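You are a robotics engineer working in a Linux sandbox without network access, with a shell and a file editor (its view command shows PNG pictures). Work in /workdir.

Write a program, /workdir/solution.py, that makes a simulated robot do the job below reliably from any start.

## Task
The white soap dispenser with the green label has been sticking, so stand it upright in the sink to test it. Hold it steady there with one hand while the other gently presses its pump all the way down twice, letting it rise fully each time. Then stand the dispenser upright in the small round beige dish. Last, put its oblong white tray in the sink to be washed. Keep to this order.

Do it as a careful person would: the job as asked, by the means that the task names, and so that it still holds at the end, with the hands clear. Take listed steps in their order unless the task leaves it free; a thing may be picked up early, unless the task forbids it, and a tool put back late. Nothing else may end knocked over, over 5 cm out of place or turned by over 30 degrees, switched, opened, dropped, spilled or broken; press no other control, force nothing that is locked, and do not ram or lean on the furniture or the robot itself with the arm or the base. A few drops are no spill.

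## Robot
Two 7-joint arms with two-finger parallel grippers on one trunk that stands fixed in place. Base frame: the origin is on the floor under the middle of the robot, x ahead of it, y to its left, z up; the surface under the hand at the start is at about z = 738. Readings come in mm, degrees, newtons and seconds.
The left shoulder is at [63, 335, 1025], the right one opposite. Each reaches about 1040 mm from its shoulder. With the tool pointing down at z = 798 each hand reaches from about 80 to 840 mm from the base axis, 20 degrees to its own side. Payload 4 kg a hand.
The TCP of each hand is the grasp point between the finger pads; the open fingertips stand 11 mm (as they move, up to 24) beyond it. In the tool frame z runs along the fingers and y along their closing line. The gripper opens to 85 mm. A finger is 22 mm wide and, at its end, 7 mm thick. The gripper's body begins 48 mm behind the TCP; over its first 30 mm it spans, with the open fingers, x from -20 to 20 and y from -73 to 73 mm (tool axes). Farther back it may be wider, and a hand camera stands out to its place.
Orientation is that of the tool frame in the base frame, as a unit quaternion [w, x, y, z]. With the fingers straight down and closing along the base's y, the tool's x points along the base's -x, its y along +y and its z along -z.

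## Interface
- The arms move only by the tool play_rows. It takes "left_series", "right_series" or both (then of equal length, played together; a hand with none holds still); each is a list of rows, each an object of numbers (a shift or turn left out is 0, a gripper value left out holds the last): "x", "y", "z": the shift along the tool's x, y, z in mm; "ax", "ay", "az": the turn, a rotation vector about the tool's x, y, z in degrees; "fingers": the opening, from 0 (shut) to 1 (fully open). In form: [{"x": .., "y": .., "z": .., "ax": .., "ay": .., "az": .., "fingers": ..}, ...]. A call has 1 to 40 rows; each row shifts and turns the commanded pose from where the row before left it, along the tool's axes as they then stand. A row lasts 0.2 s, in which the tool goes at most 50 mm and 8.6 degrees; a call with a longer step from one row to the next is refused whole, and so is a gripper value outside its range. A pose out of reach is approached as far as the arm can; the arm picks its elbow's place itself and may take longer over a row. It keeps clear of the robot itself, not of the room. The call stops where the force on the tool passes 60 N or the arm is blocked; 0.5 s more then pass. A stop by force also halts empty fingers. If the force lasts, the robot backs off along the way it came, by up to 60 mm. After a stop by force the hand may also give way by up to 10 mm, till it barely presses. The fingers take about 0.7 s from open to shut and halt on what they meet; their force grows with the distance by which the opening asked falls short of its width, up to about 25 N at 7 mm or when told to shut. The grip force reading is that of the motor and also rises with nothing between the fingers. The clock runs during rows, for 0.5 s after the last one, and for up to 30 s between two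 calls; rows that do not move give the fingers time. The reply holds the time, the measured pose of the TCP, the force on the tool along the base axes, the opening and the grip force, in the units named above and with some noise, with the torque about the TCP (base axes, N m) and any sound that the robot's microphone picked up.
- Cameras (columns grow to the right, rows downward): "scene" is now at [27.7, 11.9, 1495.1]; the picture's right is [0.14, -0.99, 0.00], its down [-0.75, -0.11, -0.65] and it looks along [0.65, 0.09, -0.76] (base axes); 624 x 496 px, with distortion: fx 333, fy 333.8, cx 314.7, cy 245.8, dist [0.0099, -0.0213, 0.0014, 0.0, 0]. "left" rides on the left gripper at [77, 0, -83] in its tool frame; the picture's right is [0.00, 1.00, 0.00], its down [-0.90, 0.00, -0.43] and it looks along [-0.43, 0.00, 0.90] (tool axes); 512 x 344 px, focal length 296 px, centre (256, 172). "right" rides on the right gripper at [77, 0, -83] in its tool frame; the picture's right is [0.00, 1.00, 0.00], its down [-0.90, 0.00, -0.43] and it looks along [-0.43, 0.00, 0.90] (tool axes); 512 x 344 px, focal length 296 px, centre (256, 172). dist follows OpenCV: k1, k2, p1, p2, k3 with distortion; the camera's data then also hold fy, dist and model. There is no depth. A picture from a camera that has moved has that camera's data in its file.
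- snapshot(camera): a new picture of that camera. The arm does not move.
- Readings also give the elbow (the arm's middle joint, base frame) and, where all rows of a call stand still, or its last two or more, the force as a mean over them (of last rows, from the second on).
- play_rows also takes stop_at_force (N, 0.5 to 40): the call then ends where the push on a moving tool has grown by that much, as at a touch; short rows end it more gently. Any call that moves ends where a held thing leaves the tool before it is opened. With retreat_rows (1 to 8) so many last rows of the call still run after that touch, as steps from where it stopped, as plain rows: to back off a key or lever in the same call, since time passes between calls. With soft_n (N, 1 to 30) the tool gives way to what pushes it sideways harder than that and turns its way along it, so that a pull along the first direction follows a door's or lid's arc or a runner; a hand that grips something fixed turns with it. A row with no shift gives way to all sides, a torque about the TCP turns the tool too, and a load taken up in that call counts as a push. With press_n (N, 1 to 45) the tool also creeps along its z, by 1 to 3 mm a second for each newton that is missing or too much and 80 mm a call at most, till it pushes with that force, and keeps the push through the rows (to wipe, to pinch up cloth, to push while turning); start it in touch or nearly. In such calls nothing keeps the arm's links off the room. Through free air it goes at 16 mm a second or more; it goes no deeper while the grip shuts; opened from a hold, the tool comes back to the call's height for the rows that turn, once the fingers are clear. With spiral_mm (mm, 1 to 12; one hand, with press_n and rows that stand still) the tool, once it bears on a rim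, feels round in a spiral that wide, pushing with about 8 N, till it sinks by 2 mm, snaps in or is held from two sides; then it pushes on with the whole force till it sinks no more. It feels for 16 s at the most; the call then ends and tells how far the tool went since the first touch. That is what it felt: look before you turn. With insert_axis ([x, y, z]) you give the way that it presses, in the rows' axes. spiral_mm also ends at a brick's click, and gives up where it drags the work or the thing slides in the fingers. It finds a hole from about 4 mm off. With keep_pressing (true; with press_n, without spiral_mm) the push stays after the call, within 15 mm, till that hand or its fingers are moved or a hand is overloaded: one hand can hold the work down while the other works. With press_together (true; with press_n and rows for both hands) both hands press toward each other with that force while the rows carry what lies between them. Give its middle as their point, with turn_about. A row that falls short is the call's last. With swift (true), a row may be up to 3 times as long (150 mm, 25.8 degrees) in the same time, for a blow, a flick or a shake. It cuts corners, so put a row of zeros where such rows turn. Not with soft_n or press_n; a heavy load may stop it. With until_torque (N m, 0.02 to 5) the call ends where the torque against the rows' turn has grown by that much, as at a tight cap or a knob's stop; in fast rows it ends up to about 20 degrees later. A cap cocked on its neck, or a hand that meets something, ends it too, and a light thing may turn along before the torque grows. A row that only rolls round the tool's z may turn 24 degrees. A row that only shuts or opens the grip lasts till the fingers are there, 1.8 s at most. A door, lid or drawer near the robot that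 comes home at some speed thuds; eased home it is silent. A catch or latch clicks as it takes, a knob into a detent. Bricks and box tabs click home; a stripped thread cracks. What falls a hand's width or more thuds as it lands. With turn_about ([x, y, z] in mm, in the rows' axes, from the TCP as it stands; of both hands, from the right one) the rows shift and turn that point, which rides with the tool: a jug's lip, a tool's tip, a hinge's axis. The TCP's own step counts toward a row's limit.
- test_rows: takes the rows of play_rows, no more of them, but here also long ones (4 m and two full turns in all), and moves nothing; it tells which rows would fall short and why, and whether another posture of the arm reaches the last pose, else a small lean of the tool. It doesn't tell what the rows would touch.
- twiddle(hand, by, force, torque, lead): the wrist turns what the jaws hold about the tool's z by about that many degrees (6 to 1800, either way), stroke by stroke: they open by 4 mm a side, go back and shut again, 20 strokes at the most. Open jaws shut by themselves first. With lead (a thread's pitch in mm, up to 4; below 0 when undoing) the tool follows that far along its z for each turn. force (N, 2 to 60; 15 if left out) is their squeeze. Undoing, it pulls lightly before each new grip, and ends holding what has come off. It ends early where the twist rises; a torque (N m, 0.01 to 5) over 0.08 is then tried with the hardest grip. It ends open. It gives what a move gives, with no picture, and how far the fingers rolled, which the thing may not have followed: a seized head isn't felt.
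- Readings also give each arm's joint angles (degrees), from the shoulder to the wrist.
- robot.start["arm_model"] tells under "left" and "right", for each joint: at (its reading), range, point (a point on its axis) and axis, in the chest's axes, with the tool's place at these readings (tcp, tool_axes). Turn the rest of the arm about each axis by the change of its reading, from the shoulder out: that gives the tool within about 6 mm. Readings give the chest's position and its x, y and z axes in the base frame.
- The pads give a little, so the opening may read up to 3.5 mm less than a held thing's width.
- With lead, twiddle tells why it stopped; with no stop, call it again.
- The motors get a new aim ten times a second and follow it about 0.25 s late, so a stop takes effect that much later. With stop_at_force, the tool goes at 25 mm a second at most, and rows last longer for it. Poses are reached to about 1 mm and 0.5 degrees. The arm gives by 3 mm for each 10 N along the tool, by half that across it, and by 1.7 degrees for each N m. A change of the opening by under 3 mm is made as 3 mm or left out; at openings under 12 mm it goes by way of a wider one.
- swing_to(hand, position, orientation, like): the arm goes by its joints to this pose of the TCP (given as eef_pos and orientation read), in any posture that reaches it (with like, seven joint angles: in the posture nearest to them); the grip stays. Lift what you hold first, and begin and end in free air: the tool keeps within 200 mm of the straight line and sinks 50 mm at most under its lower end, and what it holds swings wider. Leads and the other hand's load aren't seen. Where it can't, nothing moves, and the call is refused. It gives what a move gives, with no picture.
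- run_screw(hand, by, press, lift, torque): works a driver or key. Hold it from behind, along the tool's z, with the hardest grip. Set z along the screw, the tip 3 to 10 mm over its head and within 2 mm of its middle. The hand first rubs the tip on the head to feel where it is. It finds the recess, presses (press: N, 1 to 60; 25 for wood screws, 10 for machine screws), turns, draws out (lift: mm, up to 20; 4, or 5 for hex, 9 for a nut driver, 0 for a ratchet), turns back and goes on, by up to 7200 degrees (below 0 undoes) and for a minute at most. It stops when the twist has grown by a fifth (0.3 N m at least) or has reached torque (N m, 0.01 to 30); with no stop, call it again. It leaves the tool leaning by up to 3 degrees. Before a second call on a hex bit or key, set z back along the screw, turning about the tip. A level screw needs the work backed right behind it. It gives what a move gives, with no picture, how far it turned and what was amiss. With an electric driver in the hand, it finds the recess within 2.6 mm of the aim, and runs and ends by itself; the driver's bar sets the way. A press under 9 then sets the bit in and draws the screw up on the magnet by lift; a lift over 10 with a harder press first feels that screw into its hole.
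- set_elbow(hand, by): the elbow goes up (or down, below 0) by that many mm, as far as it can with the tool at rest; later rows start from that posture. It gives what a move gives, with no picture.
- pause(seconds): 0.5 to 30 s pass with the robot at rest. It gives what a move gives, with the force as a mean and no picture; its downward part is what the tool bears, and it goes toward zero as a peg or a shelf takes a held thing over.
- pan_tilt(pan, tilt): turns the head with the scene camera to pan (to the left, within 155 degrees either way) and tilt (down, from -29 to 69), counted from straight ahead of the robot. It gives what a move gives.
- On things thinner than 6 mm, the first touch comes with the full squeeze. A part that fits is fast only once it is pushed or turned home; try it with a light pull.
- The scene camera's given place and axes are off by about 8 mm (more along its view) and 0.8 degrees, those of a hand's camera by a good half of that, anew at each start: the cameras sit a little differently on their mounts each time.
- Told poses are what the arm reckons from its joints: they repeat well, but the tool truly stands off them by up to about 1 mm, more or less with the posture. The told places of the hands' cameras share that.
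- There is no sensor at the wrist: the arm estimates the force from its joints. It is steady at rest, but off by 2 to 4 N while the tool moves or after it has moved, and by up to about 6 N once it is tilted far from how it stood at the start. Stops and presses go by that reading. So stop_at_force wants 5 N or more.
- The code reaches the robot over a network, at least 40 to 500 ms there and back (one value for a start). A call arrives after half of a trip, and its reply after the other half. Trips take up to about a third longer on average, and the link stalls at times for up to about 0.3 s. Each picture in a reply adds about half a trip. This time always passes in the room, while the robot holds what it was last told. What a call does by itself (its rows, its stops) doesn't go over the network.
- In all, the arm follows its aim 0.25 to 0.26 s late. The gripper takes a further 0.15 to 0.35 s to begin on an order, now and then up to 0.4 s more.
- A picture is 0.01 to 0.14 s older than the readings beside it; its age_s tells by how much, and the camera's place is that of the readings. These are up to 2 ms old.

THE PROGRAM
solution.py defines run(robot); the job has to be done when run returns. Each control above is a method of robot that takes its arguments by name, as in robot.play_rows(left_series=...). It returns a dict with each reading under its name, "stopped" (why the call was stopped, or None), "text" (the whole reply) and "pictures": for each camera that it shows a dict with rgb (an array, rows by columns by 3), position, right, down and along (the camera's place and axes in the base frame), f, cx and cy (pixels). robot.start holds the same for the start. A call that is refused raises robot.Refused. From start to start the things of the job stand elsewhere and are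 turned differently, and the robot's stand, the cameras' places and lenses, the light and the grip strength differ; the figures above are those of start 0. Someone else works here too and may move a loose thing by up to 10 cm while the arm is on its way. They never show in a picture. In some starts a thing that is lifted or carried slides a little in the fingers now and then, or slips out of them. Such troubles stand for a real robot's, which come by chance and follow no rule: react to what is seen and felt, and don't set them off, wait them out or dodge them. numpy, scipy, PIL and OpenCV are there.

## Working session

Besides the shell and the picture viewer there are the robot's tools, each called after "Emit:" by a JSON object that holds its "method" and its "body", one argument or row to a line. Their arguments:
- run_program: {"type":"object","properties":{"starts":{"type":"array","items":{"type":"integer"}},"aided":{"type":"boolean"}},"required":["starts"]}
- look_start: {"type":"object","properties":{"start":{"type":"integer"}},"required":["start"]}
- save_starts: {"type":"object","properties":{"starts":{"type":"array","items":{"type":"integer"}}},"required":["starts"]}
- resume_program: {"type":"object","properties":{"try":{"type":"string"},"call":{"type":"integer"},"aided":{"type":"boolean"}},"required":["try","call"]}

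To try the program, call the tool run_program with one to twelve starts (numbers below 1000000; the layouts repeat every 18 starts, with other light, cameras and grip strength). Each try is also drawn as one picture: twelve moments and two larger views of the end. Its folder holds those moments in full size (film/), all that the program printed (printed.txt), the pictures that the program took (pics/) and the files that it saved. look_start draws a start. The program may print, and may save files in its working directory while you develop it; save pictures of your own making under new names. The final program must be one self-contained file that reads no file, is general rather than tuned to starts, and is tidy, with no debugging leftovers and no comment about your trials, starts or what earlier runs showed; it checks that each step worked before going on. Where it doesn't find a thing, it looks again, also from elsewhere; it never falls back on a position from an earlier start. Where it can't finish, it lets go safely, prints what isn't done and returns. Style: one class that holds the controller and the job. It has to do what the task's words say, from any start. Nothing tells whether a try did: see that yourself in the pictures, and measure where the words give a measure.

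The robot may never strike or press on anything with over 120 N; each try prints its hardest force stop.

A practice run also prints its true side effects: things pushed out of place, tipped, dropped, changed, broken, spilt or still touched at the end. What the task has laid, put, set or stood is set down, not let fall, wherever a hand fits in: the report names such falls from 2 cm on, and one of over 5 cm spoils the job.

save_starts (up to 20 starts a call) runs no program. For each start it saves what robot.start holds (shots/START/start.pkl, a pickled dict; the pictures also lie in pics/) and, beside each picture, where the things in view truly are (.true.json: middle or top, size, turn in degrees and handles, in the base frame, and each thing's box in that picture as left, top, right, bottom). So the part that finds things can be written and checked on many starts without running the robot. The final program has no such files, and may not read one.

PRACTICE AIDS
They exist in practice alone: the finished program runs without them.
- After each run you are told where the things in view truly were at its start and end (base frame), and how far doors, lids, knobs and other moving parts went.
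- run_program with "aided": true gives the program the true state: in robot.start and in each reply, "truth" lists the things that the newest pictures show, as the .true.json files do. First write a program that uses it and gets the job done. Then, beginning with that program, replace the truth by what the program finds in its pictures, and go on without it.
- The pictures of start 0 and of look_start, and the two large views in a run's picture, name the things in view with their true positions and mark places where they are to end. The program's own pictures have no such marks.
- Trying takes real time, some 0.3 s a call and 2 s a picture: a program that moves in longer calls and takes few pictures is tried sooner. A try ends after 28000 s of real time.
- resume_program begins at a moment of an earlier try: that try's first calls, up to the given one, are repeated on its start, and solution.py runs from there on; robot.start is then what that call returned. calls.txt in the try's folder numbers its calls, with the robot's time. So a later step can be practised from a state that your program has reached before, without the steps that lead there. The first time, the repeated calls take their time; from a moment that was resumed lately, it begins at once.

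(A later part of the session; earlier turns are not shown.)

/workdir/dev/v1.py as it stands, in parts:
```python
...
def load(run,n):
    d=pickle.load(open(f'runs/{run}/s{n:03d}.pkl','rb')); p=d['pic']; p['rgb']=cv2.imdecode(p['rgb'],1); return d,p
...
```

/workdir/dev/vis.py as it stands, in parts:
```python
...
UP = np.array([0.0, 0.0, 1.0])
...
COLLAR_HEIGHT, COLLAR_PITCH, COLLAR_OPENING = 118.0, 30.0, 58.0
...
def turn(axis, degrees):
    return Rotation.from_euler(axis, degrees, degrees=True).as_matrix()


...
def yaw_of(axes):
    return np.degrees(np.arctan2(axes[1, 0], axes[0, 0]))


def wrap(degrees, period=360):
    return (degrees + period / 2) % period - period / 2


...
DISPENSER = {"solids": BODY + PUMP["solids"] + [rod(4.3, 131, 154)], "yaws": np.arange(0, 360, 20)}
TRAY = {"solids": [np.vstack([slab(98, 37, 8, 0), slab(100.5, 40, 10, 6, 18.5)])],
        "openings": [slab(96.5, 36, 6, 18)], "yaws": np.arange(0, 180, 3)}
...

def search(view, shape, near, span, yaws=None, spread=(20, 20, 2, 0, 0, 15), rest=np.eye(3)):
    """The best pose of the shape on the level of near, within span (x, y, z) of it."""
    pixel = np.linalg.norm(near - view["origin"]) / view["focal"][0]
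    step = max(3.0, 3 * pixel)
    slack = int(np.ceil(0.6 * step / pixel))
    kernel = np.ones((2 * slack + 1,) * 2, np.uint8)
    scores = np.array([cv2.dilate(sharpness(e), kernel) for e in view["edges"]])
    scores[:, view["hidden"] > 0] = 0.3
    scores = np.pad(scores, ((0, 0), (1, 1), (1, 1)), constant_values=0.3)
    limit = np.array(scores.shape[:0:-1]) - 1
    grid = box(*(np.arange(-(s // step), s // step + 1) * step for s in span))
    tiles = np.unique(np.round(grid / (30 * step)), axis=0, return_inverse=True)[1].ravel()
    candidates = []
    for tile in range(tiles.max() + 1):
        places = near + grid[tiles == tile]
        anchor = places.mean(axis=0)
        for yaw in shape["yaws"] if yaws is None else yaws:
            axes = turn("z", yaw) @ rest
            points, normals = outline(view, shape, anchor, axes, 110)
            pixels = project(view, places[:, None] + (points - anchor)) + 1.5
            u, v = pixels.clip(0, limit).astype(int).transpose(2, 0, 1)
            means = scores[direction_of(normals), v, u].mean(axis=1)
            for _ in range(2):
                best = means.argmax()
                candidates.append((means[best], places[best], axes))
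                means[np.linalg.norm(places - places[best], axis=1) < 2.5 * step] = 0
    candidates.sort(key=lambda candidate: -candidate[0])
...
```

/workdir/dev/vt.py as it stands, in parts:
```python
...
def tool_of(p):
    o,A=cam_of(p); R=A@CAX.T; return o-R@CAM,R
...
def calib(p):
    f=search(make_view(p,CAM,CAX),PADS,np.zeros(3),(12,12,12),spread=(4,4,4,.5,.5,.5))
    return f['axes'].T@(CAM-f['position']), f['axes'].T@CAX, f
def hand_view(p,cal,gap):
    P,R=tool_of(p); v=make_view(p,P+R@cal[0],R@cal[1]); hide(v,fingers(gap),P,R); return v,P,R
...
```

```bash
cd /workdir; head -60 runs/015_start13/log.txt | cut -c1-200; echo; sed -n '/^66 /,/^90 /p' runs/015_start14/log.txt | cut -c1-200; cat dev/show.py dev/v1.py dev/v2.py
```

```text
1 snap left
   SEE pads 1 [1.6, -0.3, -1.4] tilt 1 yaw -0 score 0.93 seen 0.94 
2 snap right
   SEE pads 2 [-4.2, -2.1, 11.1] tilt 0 yaw 0 score 0.93 seen 1.00 
3 snap scene
   SEE sink 3 [559.4, -185.0, 749.6] tilt 1 yaw -1 score 0.73 seen 0.97 
   SEE dish 3 [478.3, 483.8, 918.7] tilt 0 yaw 0 score 0.98 seen 1.00 ERR [0.3, -24.2, 3.7] yaw -133 tilt 0
4 play r 7 5.4 [379.8, -281.3, 1220.0] F [-0.2, -0.9, 0.3] gap 85.1 q [18, 2, 10, 72, -1, 106, 162]  
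5 play l 12 8.6 [591.6, -6.0, 1130.1] F [-1.6, -1.1, -1.4] gap 85.1 q [43, 21, -5, 81, 43, 52, 114]  
6 snap left
   SEE disp 6 [803.5, 76.5, 924.9] tilt 0 yaw 92 score 0.86 seen 0.92 ERR [3.5, 1.5, 1.9] yaw 2 tilt 0
7 play l 7 12.2 [693.9, 78.1, 1143.5] F [-2.4, -1.1, -1.2] gap 58.4 q [40, 21, 9, 92, 65, 28, 99]  
8 snap left
   SEE disp 8 [801.7, 75.4, 924.5] tilt 0 yaw 87 score 0.96 seen 0.65 ERR [1.7, 0.4, 1.5] yaw -3 tilt 0
9 play l 4 14.5 [742.4, 76.6, 1097.8] F [-1.6, -0.7, -2.6] gap 58.4 q [39, 29, 12, 88, 69, 22, 93]  
10 snap left
   SEE disp 10 [800.0, 75.6, 925.0] tilt 0 yaw 82 score 0.89 seen 0.67 ERR [0.0, 0.6, 2.0] yaw -8 tilt 0
11 play l 2 16.6 [760.2, 76.1, 1064.5] F [0.1, -1.5, -2.0] gap 58.4 q [39, 33, 15, 88, 73, 18, 87]  
12 snap left
   SEE disp 12 [800.4, 75.4, 924.9] tilt 0 yaw 89 score 0.93 seen 0.74 ERR [0.4, 0.4, 1.9] yaw -1 tilt 0
13 play l 5 19.1 [800.7, 75.5, 1043.1] F [-1.8, -1.9, -4.1] gap 58.4 q [36, 39, 14, 82, 72, 17, 88]  
14 play l 1 20.9 [800.5, 75.4, 1043.2] F [-1.7, -1.8, -4.2] gap 30.4 q [36, 39, 14, 82, 72, 17, 88]  
15 play l 6 22.8 [799.6, 75.3, 1093.5] F [-2.7, -0.6, -4.6] gap 30.1 q [30, 35, 4, 77, 63, 24, 103]  
16 snap left
##### Trying to stand the dispenser in the sink: the dispenser was not seen in the fingers.
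17 play l 21 28.5 [645.5, -85.6, 909.3] F [-2.1, -2.9, -3.6] gap 30.1 q [49, 45, 4, 101, 128, 32, 29]  
18 snap left
##### Trying to stand the dispenser in the sink: the dispenser was not seen in the fingers.
19 play l 3 30.4 [645.8, -85.5, 911.7] F [-1.4, -2.3, -5.0] gap 30.1 q [49, 44, 4, 101, 128, 31, 29]  
20 snap left
##### Trying to stand the dispenser in the sink: the dispenser was not seen in the fingers.
21 play l 3 32.4 [646.2, -85.6, 910.2] F [-1.5, -2.4, -5.0] gap 30.1 q [49, 45, 4, 101, 129, 32, 28]  
22 snap left
##### Trying to stand the dispenser in the sink: the dispenser was not seen in the fingers.
23 play l 3 34.2 [645.3, -86.8, 912.3] F [-1.7, -1.8, -6.1] gap 30.1 q [49, 44, 4, 101, 127, 31, 30]  
24 snap left
##### Trying to stand the dispenser in the sink: the dispenser was not seen in the fingers.
25 play l 3 36.3 [645.9, -86.3, 910.5] F [-1.9, -2.5, -5.7] gap 30.1 q [49, 45, 4, 101, 128, 31, 29]  
26 snap left
##### Trying to stand the dispenser in the sink: the dispenser was not seen in the fingers.
27 play r 2 38.0 [380.7, -279.7, 1220.1] F [-0.3, -0.7, 0.7] gap 85.1 q [18, 3, 10, 72, 0, 106, 162]  
28 play l 3 39.3 [645.7, -85.3, 911.4] F [-1.8, -1.5, -5.1] gap 30.1 q [48, 44, 4, 101, 128, 31, 29]  
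29 play l 22 42.1 [645.6, -85.6, 887.6] F [0.0, -0.5, -4.1] gap 30.1 q [47, 47, 2, 101, 131, 34, 26]  11 (left hand): the force on the tool changed by as muc 
30 play l 14 43.5 [645.6, -85.8, 887.5] F [-0.3, 0.3, -3.5] gap 30.1 q [47, 47, 2, 101, 131, 34, 26]  3 (left hand): the force on the tool changed by as much 
31 play l 1 45.2 [645.7, -85.8, 887.1] F [-1.4, -0.7, -4.6] gap 57.9 q [47, 47, 2, 101, 131, 34, 26]  
32 play l 7 47.3 [587.0, -70.6, 942.9] F [-0.7, 0.4, -3.1] gap 57.9 q [52, 37, 2, 110, 123, 35, 31]  
##### Not done: stand the dispenser in the sink; press the pump twice; stand the dispenser in the dish; put the tray in the sink.

66 paus l 0 97.7 [642.4, -46.2, 857.5] F [0.9, 1.0, 1.0] gap 30.4 q [84, 74, 72, 109, 33, -33, 83]  
67 snap right
   SEE pump 67 [641.0, -45.9, 738.6] tilt 0 yaw 77 score 0.84 seen 0.80 ERR [-1.0, 1.1, 0.6] yaw -0 tilt 0
68 play r 15 102.4 [380.0, -280.8, 1220.4] F [-0.3, 0.6, 0.5] gap 0.0 q [12, 3, 3, 72, 0, 106, 162]  
69 play l 6 104.8 [641.7, -46.1, 907.3] F [-1.2, 1.1, -1.9] gap 30.0 q [85, 66, 73, 109, 40, -30, 84]  
70 snap left
##### Trying to stand the dispenser in the dish: the dispenser was not seen in the fingers.
71 play l 32 113.0 [508.8, 399.9, 1099.6] F [0.7, -1.2, -1.6] gap 30.0 q [46, 5, 30, 110, 48, 56, 90]  
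72 snap left
   SEE disp 72 [456.3, 338.5, 986.5] tilt 39 yaw 144 score 0.54 seen 0.31 ERR [-30.7, -49.5, 35.5] yaw 12 tilt 25
   SEE dish 72 [495.6, 534.1, 915.2] tilt 0 yaw 0 score 0.95 seen 0.39 ERR [-0.4, -0.9, 0.2] yaw -79 tilt 0
73 play l 7 116.2 [495.8, 534.3, 1099.7] F [-0.1, -1.9, -1.6] gap 30.0 q [44, 14, 44, 114, 64, 53, 69]  
74 snap left
   SEE disp 74 [477.9, 485.5, 971.3] tilt 25 yaw 164 score 0.51 seen 0.30 ERR [-8.1, -47.5, 23.3] yaw 11 tilt 12
75 play l 7 119.2 [513.5, 582.9, 1100.7] F [0.4, -1.9, -1.7] gap 30.0 q [36, 16, 46, 112, 65, 45, 72]  
76 play l 18 122.4 [513.4, 582.3, 1073.0] F [-0.1, 0.2, 2.3] gap 30.0 q [37, 20, 48, 115, 68, 40, 65]  12 (left hand): the force on the tool changed by as muc 
77 play l 8 123.6 [513.6, 582.6, 1072.0] F [-0.2, 0.1, 2.3] gap 30.0 q [36, 20, 48, 115, 68, 41, 65]  3 (left hand): the force on the tool changed by as much 
##### Trying to stand the dispenser in the dish: the dispenser did not come down at the right height.
78 play l 12 126.8 [509.2, 389.7, 1101.1] F [-0.4, -1.4, -2.7] gap 30.0 q [48, 4, 31, 110, 48, 56, 90]  
79 snap left
   SEE disp 79 [454.9, 329.0, 986.6] tilt 43 yaw 142 score 0.51 seen 0.32 ERR [-32.1, -48.0, 33.6] yaw 11 tilt 25
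   SEE dish 79 [496.1, 534.0, 915.1] tilt 0 yaw 0 score 0.94 seen 0.46 ERR [0.1, -1.0, 0.1] yaw -79 tilt 0
80 play l 8 130.1 [496.0, 533.9, 1100.1] F [0.1, -1.8, -1.3] gap 30.0 q [42, 13, 43, 114, 64, 53, 69]  
81 snap left
   SEE disp 81 [476.8, 482.8, 971.7] tilt 26 yaw 164 score 0.51 seen 0.29 ERR [-9.2, -49.2, 23.7] yaw 11 tilt 13
82 play l 7 133.1 [516.2, 585.0, 1099.7] F [0.9, -1.3, -1.5] gap 30.0 q [34, 16, 44, 112, 65, 44, 72]  
83 play l 17 136.2 [515.6, 585.0, 1072.3] F [-0.2, -2.7, 0.3] gap 30.0 q [34, 19, 44, 114, 68, 41, 67]  12 (left hand): the force on the tool changed by as muc 
84 play l 8 137.4 [515.3, 585.1, 1071.7] F [-1.3, -2.0, 1.9] gap 30.0 q [34, 20, 44, 115, 68, 41, 66]  3 (left hand): the force on the tool changed by as much 
85 play l 16 141.4 [491.3, 529.4, 1071.7] F [1.2, -0.2, 0.1] gap 30.0 q [42, 16, 42, 118, 67, 50, 62]  
86 snap left
##### Trying to stand the dispenser in the dish: the dispenser was not seen in the fingers.
87 play l 10 144.9 [511.0, 389.3, 1100.1] F [0.1, 0.3, -2.9] gap 30.0 q [47, 5, 30, 109, 48, 56, 90]  
88 snap left
   SEE disp 88 [456.1, 326.6, 988.6] tilt 39 yaw 142 score 0.58 seen 0.25 ERR [-32.9, -50.4, 36.6] yaw 11 tilt 25
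   SEE dish 88 [486.7, 540.0, 915.3] tilt 0 yaw 0 score 0.93 seen 0.50 ERR [-0.3, -1.0, 0.3] yaw -95 tilt 0
89 play l 8 148.1 [486.8, 541.0, 1098.4] F [-0.4, -1.1, -2.0] gap 30.0 q [42, 13, 42, 116, 65, 53, 67]  
90 snap left
from v1 import *
SH={'disp':DISPENSER,'tray':TRAY,'dish':DISH,'sink':SINK,'pads':PADS,'pump':PUMP}
def shot(run,n,sc=1.3):
    fits=pickle.load(open(f'runs/{run}/fits.pkl','rb')); d,p=load(run,n)
    fs=[f for f in fits if f[0]==n]
    if not fs:
        return cv2.resize(p['rgb'][:,:,::-1],None,fx=sc,fy=sc)
    v=make_view(p,fs[0][3],fs[0][4]); H=v['hidden'].shape
    best={}
    for f in fs:
        if f[1] not in best or f[2]['merit']>best[f[1]][2]['merit']: best[f[1]]=f
    v['hidden']=np.unpackbits(fs[-1][5])[:H[0]*H[1]].reshape(H)
    return draw(v,[(SH[k],f[2]) for k,f in best.items()],sc,f'{run} {n} '+' '.join('%s %.2f/%.2f'%(k,f[2]['score'],f[2]['seen']) for k,f in best.items()))
if __name__=='__main__':
    ims=[]
    for a in sys.argv[1:]:
        run,ns=a.split(':')
        ims+=[shot(run,int(n)) for n in ns.split(',')]
    mont(ims,min(3,len(ims)),'view/a.png')
from vt import *
def load(run,n):
    d=pickle.load(open(f'runs/{run}/s{n:03d}.pkl','rb')); p=d['pic']; p['rgb']=cv2.imdecode(p['rgb'],1); return d,p
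if __name__=='__main__':
    ims=[]
    for run,n in (('009_start0',12),('009_start0',17),('009_start0',33),('009_start7',17)):
        try: d,p=load(run,n)
        except Exception as e: print(e); continue
        print(run,n,d['truth']['soap dispenser'], d['read']['left_eef_pos'], d['read']['left_finger_gap'])
        ims.append(cv2.resize(p['rgb'][::-1,::-1,::-1],None,fx=1.6,fy=1.6,interpolation=cv2.INTER_CUBIC))
    mont(ims,2,'view/a.png')
from v1 import *
def held(v,P,R,twist,tilts=(0,8,16,24)):
    yaw=yaw_of(R[:,1:])+twist; fits=[]
    for tilt in tilts:
        lean=Rotation.from_rotvec(tilt*R[:,1],degrees=True).as_matrix()
        near=P-lean@UP*(COLLAR_HEIGHT+12)
        fits.append(search(v,DISPENSER,near,(3,3,15),yaws=[0],rest=lean@turn('z',yaw),spread=(4,4,6,4,4,8)))
    return fits
ims=[]
for run,ns,tw in (('009_start0',(17,21,33),0),('009_start7',(17,138),180)):
    cal=calib(load(run,1)[1])
    for n in ns:
        d,p=load(run,n); v,P,R=hand_view(p,cal,d['read']['left_finger_gap']); t=d['truth']['soap dispenser']
        t0=time.time(); fits=held(v,P,R,tw)
        print(run,n,'true',t['centre'],t['tilt'],t['yaw'],round(time.time()-t0,2))
        for f in fits: print('   ',(f['position']+68*f['axes'][:,2]),'tilt %.1f yaw %.0f score %.2f seen %.2f merit %.3f'%(np.degrees(np.arccos(f['axes'][2,2])),yaw_of(f['axes']),f['score'],f['seen'],f['merit']))
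        ims.append(draw(v,[(DISPENSER,max(fits,key=lambda f:f['merit']))],1.3))
cal=calib(load('009_start0',1)[1])
for k,fn in enumerate(sorted(glob.glob('runs/010_start0/pics/*left.png'))):
    p=json.load(open(fn[:-4]+'.json')); 
    if k==0: print(p)
mont(ims,3,'view/a.png')
```

```bash
cd /workdir; python3 dev/show.py 015_start13:12,16,18 015_start14:70,72,74; python3 - <<'E'
import sys; sys.path.insert(0,'dev')
from v1 import *
for run,ns in (('015_start13',(12,16,18,26)),('015_start14',(67,70,72,74,79,81,86))):
    for n in ns:
        d,p=load(run,n); t=d['truth']['soap dispenser']; print(run,n,d['read']['left_eef_pos'],{k:t[k] for k in t if k in('centre','tilt','yaw','foot_top_z')})
print(t)
E
```

```text
015_start13 12 [760.2, 76.1, 1064.5] {'centre': [800.0, 75.0, 991.0], 'yaw': -90.0, 'tilt': 0, 'foot_top_z': [923.0, 1060.0]}
015_start13 16 [799.6, 75.3, 1093.5] {'centre': [799.0, 84.0, 1016.0], 'yaw': -98.0, 'tilt': 11, 'foot_top_z': [940.0, 1092.0]}
015_start13 18 [645.5, -85.6, 909.3] {'centre': [647.0, -76.0, 832.0], 'yaw': -113.0, 'tilt': 12, 'foot_top_z': [756.0, 908.0]}
015_start13 26 [645.9, -86.3, 910.5] {'centre': [647.0, -77.0, 833.0], 'yaw': -113.0, 'tilt': 12, 'foot_top_z': [757.0, 909.0]}
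015_start14 67 [642.4, -46.2, 857.5] {'centre': [642.0, -47.0, 807.0], 'yaw': -103.0, 'tilt': 0, 'foot_top_z': [738.0, 875.0]}
015_start14 70 [641.7, -46.1, 907.3] {'centre': [642.0, -37.0, 831.0], 'yaw': -112.0, 'tilt': 11, 'foot_top_z': [755.0, 907.0]}
015_start14 72 [508.8, 399.9, 1099.6] {'centre': [487.0, 388.0, 1027.0], 'yaw': -48.0, 'tilt': 25, 'foot_top_z': [951.0, 1104.0]}
015_start14 74 [495.8, 534.3, 1099.7] {'centre': [486.0, 533.0, 1025.0], 'yaw': -27.0, 'tilt': 12, 'foot_top_z': [948.0, 1101.0]}
015_start14 79 [509.2, 389.7, 1101.1] {'centre': [487.0, 377.0, 1029.0], 'yaw': -49.0, 'tilt': 25, 'foot_top_z': [953.0, 1106.0]}
015_start14 81 [496.0, 533.9, 1100.1] {'centre': [486.0, 532.0, 1024.0], 'yaw': -27.0, 'tilt': 13, 'foot_top_z': [948.0, 1101.0]}
015_start14 86 [491.3, 529.4, 1071.7] {'centre': [482.0, 529.0, 996.0], 'yaw': -27.0, 'tilt': 12, 'foot_top_z': [920.0, 1072.0]}
{'name': 'soap dispenser', 'centre': [482.0, 529.0, 996.0], 'size': [78.0, 50.0, 137.0], 'yaw': -27.0, 'tilt': 12, 'foot_top_z': [920.0, 1072.0]}
```

View /workdir/view/a.png

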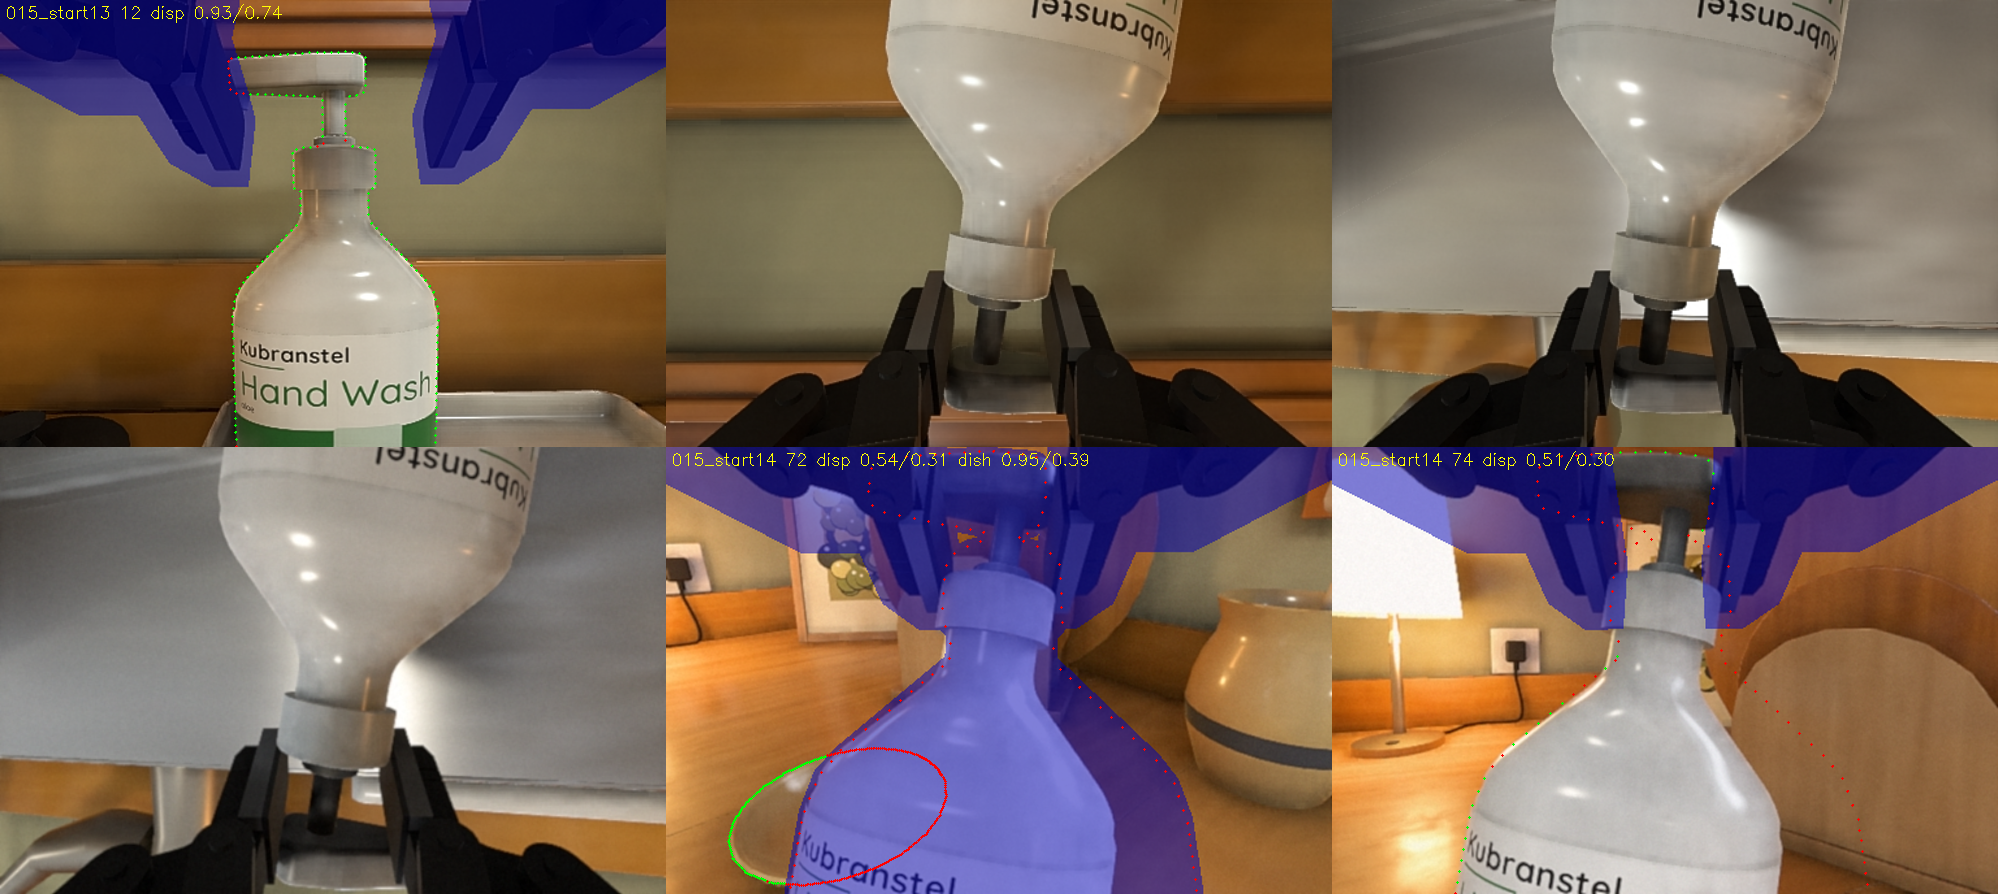

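```bash
cd /workdir; cat dev/vt.py; ls runs; nproc
```

```text
import sys,pickle,time,json,glob; sys.path.insert(0,'dev')
from vis import *
np.set_printoptions(precision=1,suppress=True,linewidth=200)
CAM=np.array([77,0,-83.]); 
def cam_of(p): return np.array(p['position'],float), np.column_stack([p['right'],p['down'],p['along']])
_a=np.radians(25.5); CAX=np.array([[0,1,0],[-np.cos(_a),0,-np.sin(_a)],[-np.sin(_a),0,np.cos(_a)]]).T
def tool_of(p):
    o,A=cam_of(p); R=A@CAX.T; return o-R@CAM,R
def draw(v,items=(),sc=2,txt=''):
    im=v['rgb'][:,:,::-1].copy(); im[v['hidden']>0]=im[v['hidden']>0]//2+np.array([90,0,0],np.uint8)
    im=cv2.resize(im,None,fx=sc,fy=sc,interpolation=cv2.INTER_CUBIC)
    for shape,f in items:
        P,N=outline(v,shape,f['position'],f['axes'],260); seen,off,st=edge_offsets(v,P,N,2)
        for q,s,o in zip((project(v,P)+.5)*sc-.5,st,off):
            cv2.circle(im,tuple(np.round(q*8).astype(int).clip(-9999,99999).tolist()),8,(0,255,0) if s>.4 and abs(o)<1.3 else (0,0,255),-1,shift=3)
    if v['axes'][2,1]>0: im=np.ascontiguousarray(im[::-1,::-1])
    cv2.putText(im,txt,(5,18),0,.55,(0,255,255),1)
    return im
def mont(ims,cols,out):
    H=max(i.shape[0] for i in ims);W=max(i.shape[1] for i in ims)
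    ims=[np.pad(i,((0,H-i.shape[0]),(0,W-i.shape[1]),(0,0))) for i in ims]
    while len(ims)%cols: ims.append(np.zeros_like(ims[0]))
    cv2.imwrite(out,np.vstack([np.hstack(ims[i:i+cols]) for i in range(0,len(ims),cols)]))
def truth0(s):
    T={}
    for c in ['scene','left','right']:
        for t in json.load(open(f'shots/{s}/pics/000_{c}.true.json'))['things']: T[t['name']]=t
    return T
def calib(p):
    f=search(make_view(p,CAM,CAX),PADS,np.zeros(3),(12,12,12),spread=(4,4,4,.5,.5,.5))
    return f['axes'].T@(CAM-f['position']), f['axes'].T@CAX, f
def hand_view(p,cal,gap):
    P,R=tool_of(p); v=make_view(p,P+R@cal[0],R@cal[1]); hide(v,fingers(gap),P,R); return v,P,R
def thing(r,n): 
    return ([t for t in r['truth'] if t['name']==n] or [None])[0]
002_start0
003_start0
004_start0
005_start0
006_start8
007_start0
007_start1
007_start10
007_start11
007_start12
007_start2
007_start3
007_start4
007_start5
007_start6
007_start7
007_start9
008_start0
008_start7
009_start0
009_start7
010_start0
011_start0
011_start7
012_start1
012_start2
012_start4
012_start6
012_start7
012_start8
015_start10
015_start11
015_start12
015_start13
015_start14
015_start15
015_start16
015_start17
015_start20
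015_start3
015_start5
015_start9
2
```

```bash
cd /workdir; python3 - <<'E'
s=open('dev/vis.py').read()
s=s.replace('''TRAY = {"solids"''','''HANGING = {"solids": [solid - COLLAR_HEIGHT * UP for solid in DISPENSER["solids"]],
           "yaws": np.arange(-30, 31, 15)}
TRAY = {"solids"''',1)
s=s.replace('''def search(view, shape, near, span, yaws=None, spread=(20, 20, 2, 0, 0, 15), rest=np.eye(3)):
    """The best pose of the shape on the level of near, within span (x, y, z) of it."""
''','''def search(view, shape, near, span, yaws=None, spread=(20, 20, 2, 0, 0, 15), leans=(np.eye(3),)):
    """The best pose of the shape within span (x, y, z) of near, among these yaws and leans."""
    turns = [lean @ turn("z", yaw) for lean in leans
             for yaw in (shape["yaws"] if yaws is None else yaws)]
''')
s=s.replace('''        for yaw in shape["yaws"] if yaws is None else yaws:
            axes = turn("z", yaw) @ rest
''','''        for axes in turns:
''')
open('dev/vis.py','w').write(s)
E
cat > dev/v8.py <<'E'
from v1 import *
import os
def cases(runs):
    for run in runs:
        if not os.path.exists(f'runs/{run}/fits.pkl'): continue
        fits=pickle.load(open(f'runs/{run}/fits.pkl','rb')); cal=calib(load(run,1)[1]); grip=None
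        for fn in sorted(glob.glob(f'runs/{run}/s*.pkl')):
            n=int(fn[-7:-4]); d,p=load(run,n)
            if d['cam']!='left': continue
            gap=d['read']['left_finger_gap']; P,R=tool_of(p)
            fs=[f for f in fits if f[0]==n and f[1]=='disp']
            if gap>50 and fs: grip=R.T@fs[-1][2]['axes']
            elif 27<gap<34: yield run,n,d,p,cal,grip
def hanging(v,P,R,grip):
    ahead=np.cross(R[:,1],UP)
    leans=[Rotation.from_rotvec(roll*ahead,degrees=True).as_matrix()@R@turn('y',swing)@grip for swing in (0,8,16,24) for roll in range(-12,13,4)]
    return search(v,HANGING,P-12*(R@grip)[:,2],(3,3,18),leans=leans,spread=(4,4,6,6,6,10))
if __name__=='__main__':
    runs=[r for r in sorted(os.listdir('runs')) if r[:3] in sys.argv[1:]]
    for run,n,d,p,cal,grip in cases(runs):
        v,P,R=hand_view(p,cal,d['read']['left_finger_gap']); t=d['truth']['soap dispenser']; t0=time.time()
        f=hanging(v,P,R,grip); c=f['position']+(68-118)*f['axes'][:,2]
        print(run,n,'err',c-t['centre'],'tilt %.0f/%d'%(np.degrees(np.arccos(f['axes'][2,2])),t['tilt']),'dyaw %.0f'%wrap(yaw_of(f['axes'])-t['yaw']-180),'slid %.0f'%((P-f['position'])@f['axes'][:,2]),'%.2f/%.2f'%(f['score'],f['seen']),'%.1fs'%(time.time()-t0))
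E
python3 dev/v8.py 011 012 015 > view/v8.txt; wc -l view/v8.txt; awk '{print}' view/v8.txt | sed 's/_start/ /' | cut -c1-110 | head -130
```

```text
143 view/v8.txt
011 0 16 err [-1.  -0.2  0.9] tilt 2/0 dyaw -4 slid 1 0.87/0.39 0.4s
011 0 18 err [-0.5  0.1  1.5] tilt 0/1 dyaw 4 slid 6 0.90/0.39 0.4s
011 0 77 err [ 0.8 -0.2  1.7] tilt 2/1 dyaw 6 slid 19 0.83/0.43 0.5s
011 0 89 err [ 1.5 -0.6  1.4] tilt nan/0 dyaw 14 slid 1 0.89/0.37 0.4s
011 0 91 err [0.5 0.1 1. ] tilt 1/0 dyaw 6 slid 2 0.88/0.38 0.4s
011 0 93 err [ 1.4 -0.1  0.8] tilt 1/0 dyaw 14 slid 2 0.89/0.39 0.5s
011 0 95 err [ 0.7 -0.2  0.9] tilt 1/0 dyaw 5 slid 2 0.88/0.38 0.4s
011 0 98 err [0.8 0.7 0.7] tilt 1/0 dyaw 5 slid 2 0.87/0.38 0.4s
011 7 16 err [ 0.1 -0.3  0.4] tilt 1/0 dyaw -3 slid 0 0.94/0.32 0.4s
011 7 18 err [ 0.3 -0.2  1.1] tilt 1/1 dyaw -1 slid 2 0.95/0.33 0.3s
011 7 78 err [ 0.1 -0.2  0.7] tilt 2/0 dyaw 0 slid 0 0.94/0.33 0.6s
011 7 80 err [ 0.1 -0.6  1. ] tilt 1/0 dyaw 0 slid 2 0.92/0.33 0.6s
011 7 82 err [ 0.1 -0.5  0.5] tilt 2/0 dyaw -2 slid 2 0.95/0.33 0.6s
011 7 84 err [ 0.3 -0.9  1.1] tilt 1/1 dyaw 1 slid 2 0.92/0.33 0.6s
011 7 86 err [-0.2 -0.8  0.7] tilt 1/1 dyaw -1 slid 2 0.92/0.34 0.6s
011 7 88 err [ 0.3 -0.6  0.9] tilt 1/0 dyaw -1 slid 2 0.92/0.33 0.6s
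011 7 90 err [-0.2 -0.2  0.5] tilt 1/0 dyaw -2 slid 2 0.92/0.33 0.5s
011 7 92 err [-0.1 -0.7  1. ] tilt 1/1 dyaw -1 slid 2 0.93/0.32 0.5s
011 7 94 err [ 0.3 -0.2  1.2] tilt 1/0 dyaw -0 slid 2 0.92/0.33 0.5s
011 7 96 err [0.4 0.  1.2] tilt 1/0 dyaw -2 slid 2 0.92/0.33 0.5s
011 7 98 err [-0.2 -0.5  0.6] tilt 0/1 dyaw -1 slid 2 0.93/0.34 0.5s
011 7 100 err [-0.2  0.2  1.1] tilt 1/1 dyaw -2 slid 2 0.92/0.32 0.5s
011 7 102 err [0.1 0.  1.3] tilt 1/0 dyaw 1 slid 4 0.91/0.34 0.5s
011 7 104 err [0.2 0.1 1.3] tilt 1/0 dyaw -2 slid 4 0.92/0.35 0.5s
011 7 106 err [ 0.6 -0.6  1. ] tilt 1/0 dyaw -3 slid 4 0.92/0.35 0.5s
011 7 108 err [ 0.4 -0.5  1.2] tilt 1/0 dyaw 0 slid 4 0.92/0.34 0.5s
011 7 110 err [ 0.5 -0.1  0.9] tilt 1/0 dyaw -2 slid 4 0.91/0.35 0.5s
011 7 112 err [ 0.6 -0.6  0.9] tilt 1/0 dyaw -2 slid 4 0.91/0.35 0.5s
011 7 114 err [ 0.7 -0.3  1.1] tilt 1/0 dyaw -2 slid 4 0.91/0.34 0.5s
012 1 16 err [-1.9 -0.5  0.9] tilt 2/0 dyaw -1 slid 1 0.90/0.38 0.5s
012 1 18 err [-1.6 -0.3  0.3] tilt 2/0 dyaw 4 slid 1 0.83/0.38 0.5s
012 1 71 err [-1.4 -0.2  0.1] tilt 1/0 dyaw -1 slid 0 0.89/0.35 0.6s
012 1 73 err [-1.1 -1.5  1.1] tilt 15/15 dyaw -3 slid 4 0.91/0.38 0.6s
012 1 75 err [-1.3 -1.4  0.6] tilt nan/0 dyaw -1 slid 4 0.86/0.38 0.5s
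012 1 78 err [-1.2 -1.7  0.4] tilt 1/1 dyaw -3 slid 4 0.87/0.38 0.5s
012 2 16 err [-0.5  0.4  0.9] tilt 2/0 dyaw -4 slid 1 0.93/0.40 0.6s
012 2 18 err [-0.2  0.2  0.7] tilt 1/0 dyaw -4 slid 1 0.89/0.40 0.6s
012 2 74 err [-0.7  0.4  0.7] tilt 4/4 dyaw 4 slid 20 0.89/0.42 0.4s
012 2 86 err [-0.6 -0.3  0.9] tilt 0/0 dyaw 12 slid 6 0.85/0.42 0.6s
012 2 88 err [-1.4 -0.2  1.4] tilt 15/15 dyaw 4 slid 6 0.85/0.41 0.7s
012 2 90 err [-0.2 -0.3  0.5] tilt nan/0 dyaw 9 slid 6 0.88/0.42 0.6s
012 2 93 err [-0.2 -0.3  0.6] tilt 1/0 dyaw 15 slid 6 0.93/0.41 0.5s
012 4 16 err [0.7 0.3 1.5] tilt 1/0 dyaw -5 slid 1 0.93/0.39 0.5s
012 4 18 err [1.5 0.6 0.8] tilt nan/0 dyaw -10 slid 1 0.87/0.40 0.5s
012 4 70 err [1.4 0.3 1.7] tilt 1/0 dyaw -5 slid 1 0.92/0.38 0.5s
012 4 72 err [-0.1  1.2  1. ] tilt 16/15 dyaw -6 slid 1 0.94/0.37 0.5s
012 4 74 err [-0.2  0.4  1.3] tilt 1/0 dyaw -2 slid 1 0.94/0.38 0.5s
012 4 77 err [-0.3  1.6  0.7] tilt 1/0 dyaw -6 slid 1 0.92/0.37 0.5s
012 6 16 err [-0.5 -0.2  2.3] tilt 1/0 dyaw -0 slid 1 0.88/0.34 0.5s
012 6 18 err [-1.  -0.4  1.6] tilt 1/0 dyaw 8 slid 1 0.82/0.35 0.5s
012 6 68 err [-1.1  0.4  1.6] tilt 2/0 dyaw 5 slid 0 0.82/0.35 0.5s
012 6 70 err [-0.5 -0.4  1.9] tilt 13/12 dyaw 2 slid 2 0.88/0.35 0.5s
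012 6 72 err [ 0.5 -0.7  1.2] tilt 4/5 dyaw -3 slid 3 0.89/0.36 0.5s
012 6 75 err [-0.1 -0.8  0.6] tilt 4/5 dyaw -2 slid 3 0.85/0.36 0.5s
012 7 16 err [-0.2 -0.1  0.1] tilt 1/0 dyaw 6 slid -0 0.93/0.33 0.5s
012 7 18 err [-0.7 -1.2  0.7] tilt 1/0 dyaw 6 slid -0 0.93/0.33 0.5s
012 7 80 err [ 0.3 -0.1  0.3] tilt 1/0 dyaw 4 slid 0 0.95/0.33 0.5s
012 7 82 err [ 0.1 -0.7  1. ] tilt 16/14 dyaw 3 slid 2 0.93/0.33 0.5s
012 7 84 err [-0.3  0.1  1.5] tilt 1/1 dyaw -5 slid 2 0.93/0.33 0.5s
012 7 87 err [ 0.5 -0.   1.1] tilt 1/1 dyaw 0 slid 2 0.94/0.33 0.5s
012 8 16 err [-0.7  1.   0.6] tilt 1/0 dyaw -0 slid -0 0.93/0.34 0.5s
012 8 18 err [-0.4  0.7  1.5] tilt 3/1 dyaw -8 slid -1 0.92/0.35 0.5s
012 8 70 err [-0.3  0.7  1. ] tilt 2/0 dyaw -3 slid 0 0.92/0.34 0.5s
012 8 72 err [-1.1  0.6  1. ] tilt 17/15 dyaw -1 slid 0 0.95/0.34 0.5s
012 8 74 err [-0.1  0.7  1.2] tilt 2/1 dyaw 2 slid 0 0.94/0.35 0.5s
012 8 77 err [-1.2  0.3  0.8] tilt 2/1 dyaw -1 slid 0 0.94/0.34 0.5s
015 10 16 err [-0.6  0.2  0.9] tilt 2/0 dyaw 1 slid -0 0.91/0.35 0.5s
015 10 18 err [-0.4 -0.7  0.2] tilt 2/1 dyaw 5 slid -0 0.84/0.36 0.5s
015 10 70 err [ 1.4 -0.2  1.1] tilt 2/0 dyaw -24 slid 0 0.76/0.37 0.5s
015 10 72 err [ 0.  -1.5  0.6] tilt 15/15 dyaw -0 slid 1 0.92/0.36 0.5s
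015 10 74 err [ 0.3 -1.3  0.8] tilt 2/1 dyaw -0 slid 1 0.89/0.35 0.5s
015 10 77 err [-0.1 -1.1  0.4] tilt 1/0 dyaw -0 slid 1 0.90/0.35 0.5s
015 11 29 err [-0.5 -0.3 -0.2] tilt 1/0 dyaw 4 slid 2 0.89/0.33 0.5s
015 11 31 err [-1.7 -0.8 -0.2] tilt 0/0 dyaw 15 slid 2 0.84/0.35 0.5s
015 11 85 err [-0.9  0.5  0.4] tilt 2/2 dyaw 6 slid 21 0.85/0.42 0.5s
015 11 97 err [0.  0.5 0.4] tilt 1/0 dyaw 0 slid 0 0.88/0.33 0.5s
015 11 99 err [ 0.4 -0.4  1. ] tilt 16/15 dyaw 5 slid 0 0.93/0.32 0.5s
015 11 101 err [ 0.7 -0.2  0.2] tilt 2/1 dyaw 9 slid 0 0.93/0.32 0.5s
015 11 104 err [ 0.6 -0.5  0.2] tilt 2/1 dyaw 5 slid 0 0.95/0.33 0.5s
015 12 16 err [0.8 0.7 1.2] tilt 1/0 dyaw -8 slid -0 0.93/0.37 0.5s
015 12 18 err [1.1 0.1 0.8] tilt 1/0 dyaw -7 slid -0 0.90/0.39 0.5s
015 12 75 err [ 0.1 -0.2  0.3] tilt 1/0 dyaw 2 slid 1 0.88/0.37 0.5s
015 12 77 err [ 0.5 -0.3  0.6] tilt 16/15 dyaw 1 slid 0 0.93/0.37 0.5s
015 12 79 err [1.3 0.2 1.1] tilt 1/0 dyaw -0 slid 0 0.94/0.37 0.4s
015 12 82 err [ 0.2 -0.1  0.3] tilt 0/0 dyaw -4 slid 0 0.93/0.36 0.4s
015 13 16 err [ 0.5 -0.1  0.9] tilt 11/11 dyaw 8 slid 27 0.86/0.44 0.4s
015 13 18 err [ 1.1 -0.3  1.2] tilt 11/12 dyaw -1 slid 27 0.89/0.43 0.5s
015 13 20 err [ 1.6 -0.1  0.9] tilt 11/11 dyaw -1 slid 27 0.89/0.43 0.4s
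015 13 22 err [ 1.3 -0.   1.1] tilt 11/11 dyaw -1 slid 27 0.89/0.43 0.4s
015 13 24 err [1.2 0.5 1.5] tilt 11/12 dyaw -1 slid 27 0.89/0.43 0.5s
015 13 26 err [1.5 0.1 1. ] tilt 11/12 dyaw -1 slid 27 0.89/0.43 0.5s
015 14 16 err [-0.1 -0.   0.9] tilt 2/0 dyaw -3 slid 1 0.89/0.31 0.4s
015 14 18 err [-0.1  0.2  0.9] tilt 2/0 dyaw 3 slid 1 0.85/0.31 0.4s
015 14 70 err [0.3 0.6 0.8] tilt 11/11 dyaw 4 slid 26 0.83/0.40 0.4s
015 14 72 err [ 0.1 -0.2  1.2] tilt 25/25 dyaw 3 slid 26 0.89/0.41 0.5s
015 14 74 err [-0.  -0.4  0. ] tilt 13/12 dyaw 2 slid 26 0.86/0.41 0.4s
015 14 79 err [ 0.6 -0.2  1.1] tilt 26/25 dyaw 4 slid 26 0.90/0.41 0.4s
015 14 81 err [-0.3 -0.3  0.7] tilt 13/13 dyaw 2 slid 26 0.89/0.41 0.4s
015 14 86 err [-0.6 -1.   0.6] tilt 13/12 dyaw 3 slid 26 0.88/0.41 0.4s
015 14 88 err [-0.1 -0.3  1. ] tilt 26/25 dyaw 4 slid 26 0.88/0.40 0.4s
015 14 90 err [ 0.  -0.3  0.7] tilt 13/12 dyaw -0 slid 26 0.88/0.41 0.4s
015 14 92 err [-0.4  0.1  0.9] tilt 26/26 dyaw 4 slid 26 0.86/0.41 0.4s
015 14 94 err [ 0.  -0.2  0.3] tilt 13/13 dyaw 0 slid 26 0.87/0.40 0.4s
015 14 96 err [ 0.1 -0.1  0.7] tilt 26/25 dyaw 3 slid 26 0.87/0.41 0.4s
015 14 98 err [-0.8 -0.2  1.1] tilt 13/13 dyaw 0 slid 26 0.87/0.40 0.4s
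015 15 16 err [-0.6 -0.5  0.9] tilt 2/1 dyaw -2 slid 0 0.92/0.33 0.4s
015 15 18 err [-0.6 -0.5  0.6] tilt 2/1 dyaw 4 slid 0 0.87/0.33 0.5s
015 15 78 err [-0.7 -0.8  0.4] tilt 2/0 dyaw 6 slid -0 0.85/0.32 0.5s
015 15 80 err [ 0.2 -1.4  1.2] tilt 16/16 dyaw -0 slid -0 0.91/0.32 0.5s
015 15 82 err [ 0.1 -1.3  0.6] tilt 2/0 dyaw 7 slid 0 0.87/0.32 0.4s
015 15 85 err [ 0.2 -1.  -0.1] tilt 2/0 dyaw 6 slid -0 0.89/0.33 0.4s
015 16 16 err [-0.6  0.8  1. ] tilt 2/0 dyaw -5 slid -0 0.89/0.37 0.4s
015 16 18 err [0.1 0.4 0.8] tilt 2/0 dyaw 3 slid -0 0.91/0.35 0.4s
015 16 70 err [-0.4  0.7  0.7] tilt 1/0 dyaw 2 slid 1 0.91/0.36 0.4s
015 16 72 err [ 0.1 -0.1  1.7] tilt 16/14 dyaw 3 slid 1 0.90/0.37 0.3s
015 16 74 err [-0.3 -1.   0.8] tilt 1/0 dyaw 6 slid 1 0.90/0.36 0.4s
015 16 77 err [0.2 0.  0.7] tilt 1/0 dyaw 0 slid 1 0.90/0.36 0.4s
015 17 16 err [-0.3 -0.   1.5] tilt 2/1 dyaw -2 slid 0 0.89/0.36 0.4s
015 17 18 err [0.5 0.  1.8] tilt 2/1 dyaw -3 slid 0 0.92/0.35 0.4s
015 17 68 err [-0.2 -0.2  1.5] tilt 2/0 dyaw 3 slid 0 0.88/0.35 0.4s
015 17 70 err [-0.2  0.2  1.9] tilt 16/15 dyaw -4 slid 0 0.93/0.35 0.4s
015 17 72 err [ 0.3 -0.9  0.9] tilt 1/1 dyaw -0 slid 0 0.86/0.35 0.5s
015 17 75 err [ 0.1 -1.   1.1] tilt 1/0 dyaw 1 slid 0 0.86/0.35 0.4s
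015 20 16 err [-1.4  0.7  0.3] tilt 1/0 dyaw -13 slid 1 0.91/0.33 0.4s
015 20 18 err [0.1 0.4 1.5] tilt 1/0 dyaw -8 slid 0 0.78/0.32 0.4s
015 20 75 err [ 2.3 -0.4  1.1] tilt 2/0 dyaw -19 slid 0 0.72/0.33 0.4s
015 20 77 err [-0.8  0.2  0. ] tilt 16/15 dyaw -12 slid 0 0.88/0.32 0.4s
015 20 79 err [-0.9 -0.   0.4] tilt 2/1 dyaw -4 slid 1 0.84/0.32 0.4s
015 20 82 err [-0.9  0.1  0.9] tilt 2/1 dyaw -8 slid 0 0.92/0.32 0.4s
015 3 16 err [-0.8  1.2  1. ] tilt 3/0 dyaw -1 slid -0 0.85/0.36 0.4s/workdir/dev/v8.py:23: RuntimeWarning: invalid value encountered in arccos
  print(run,n,'err',c-t['centre'],'tilt %.0f/%d'%(np.degrees(np.arccos(f['axes'][2,2])),t['tilt']),'dyaw %.0f'%wrap(yaw_of(f['axes'])-t['yaw']-180),'slid %.0f'%((P-f['position'])@f['axes'][:,2]),'%.2f/%.2f'%(f['score'],f['seen']),'%.1fs'%(time.time()-t0))
```

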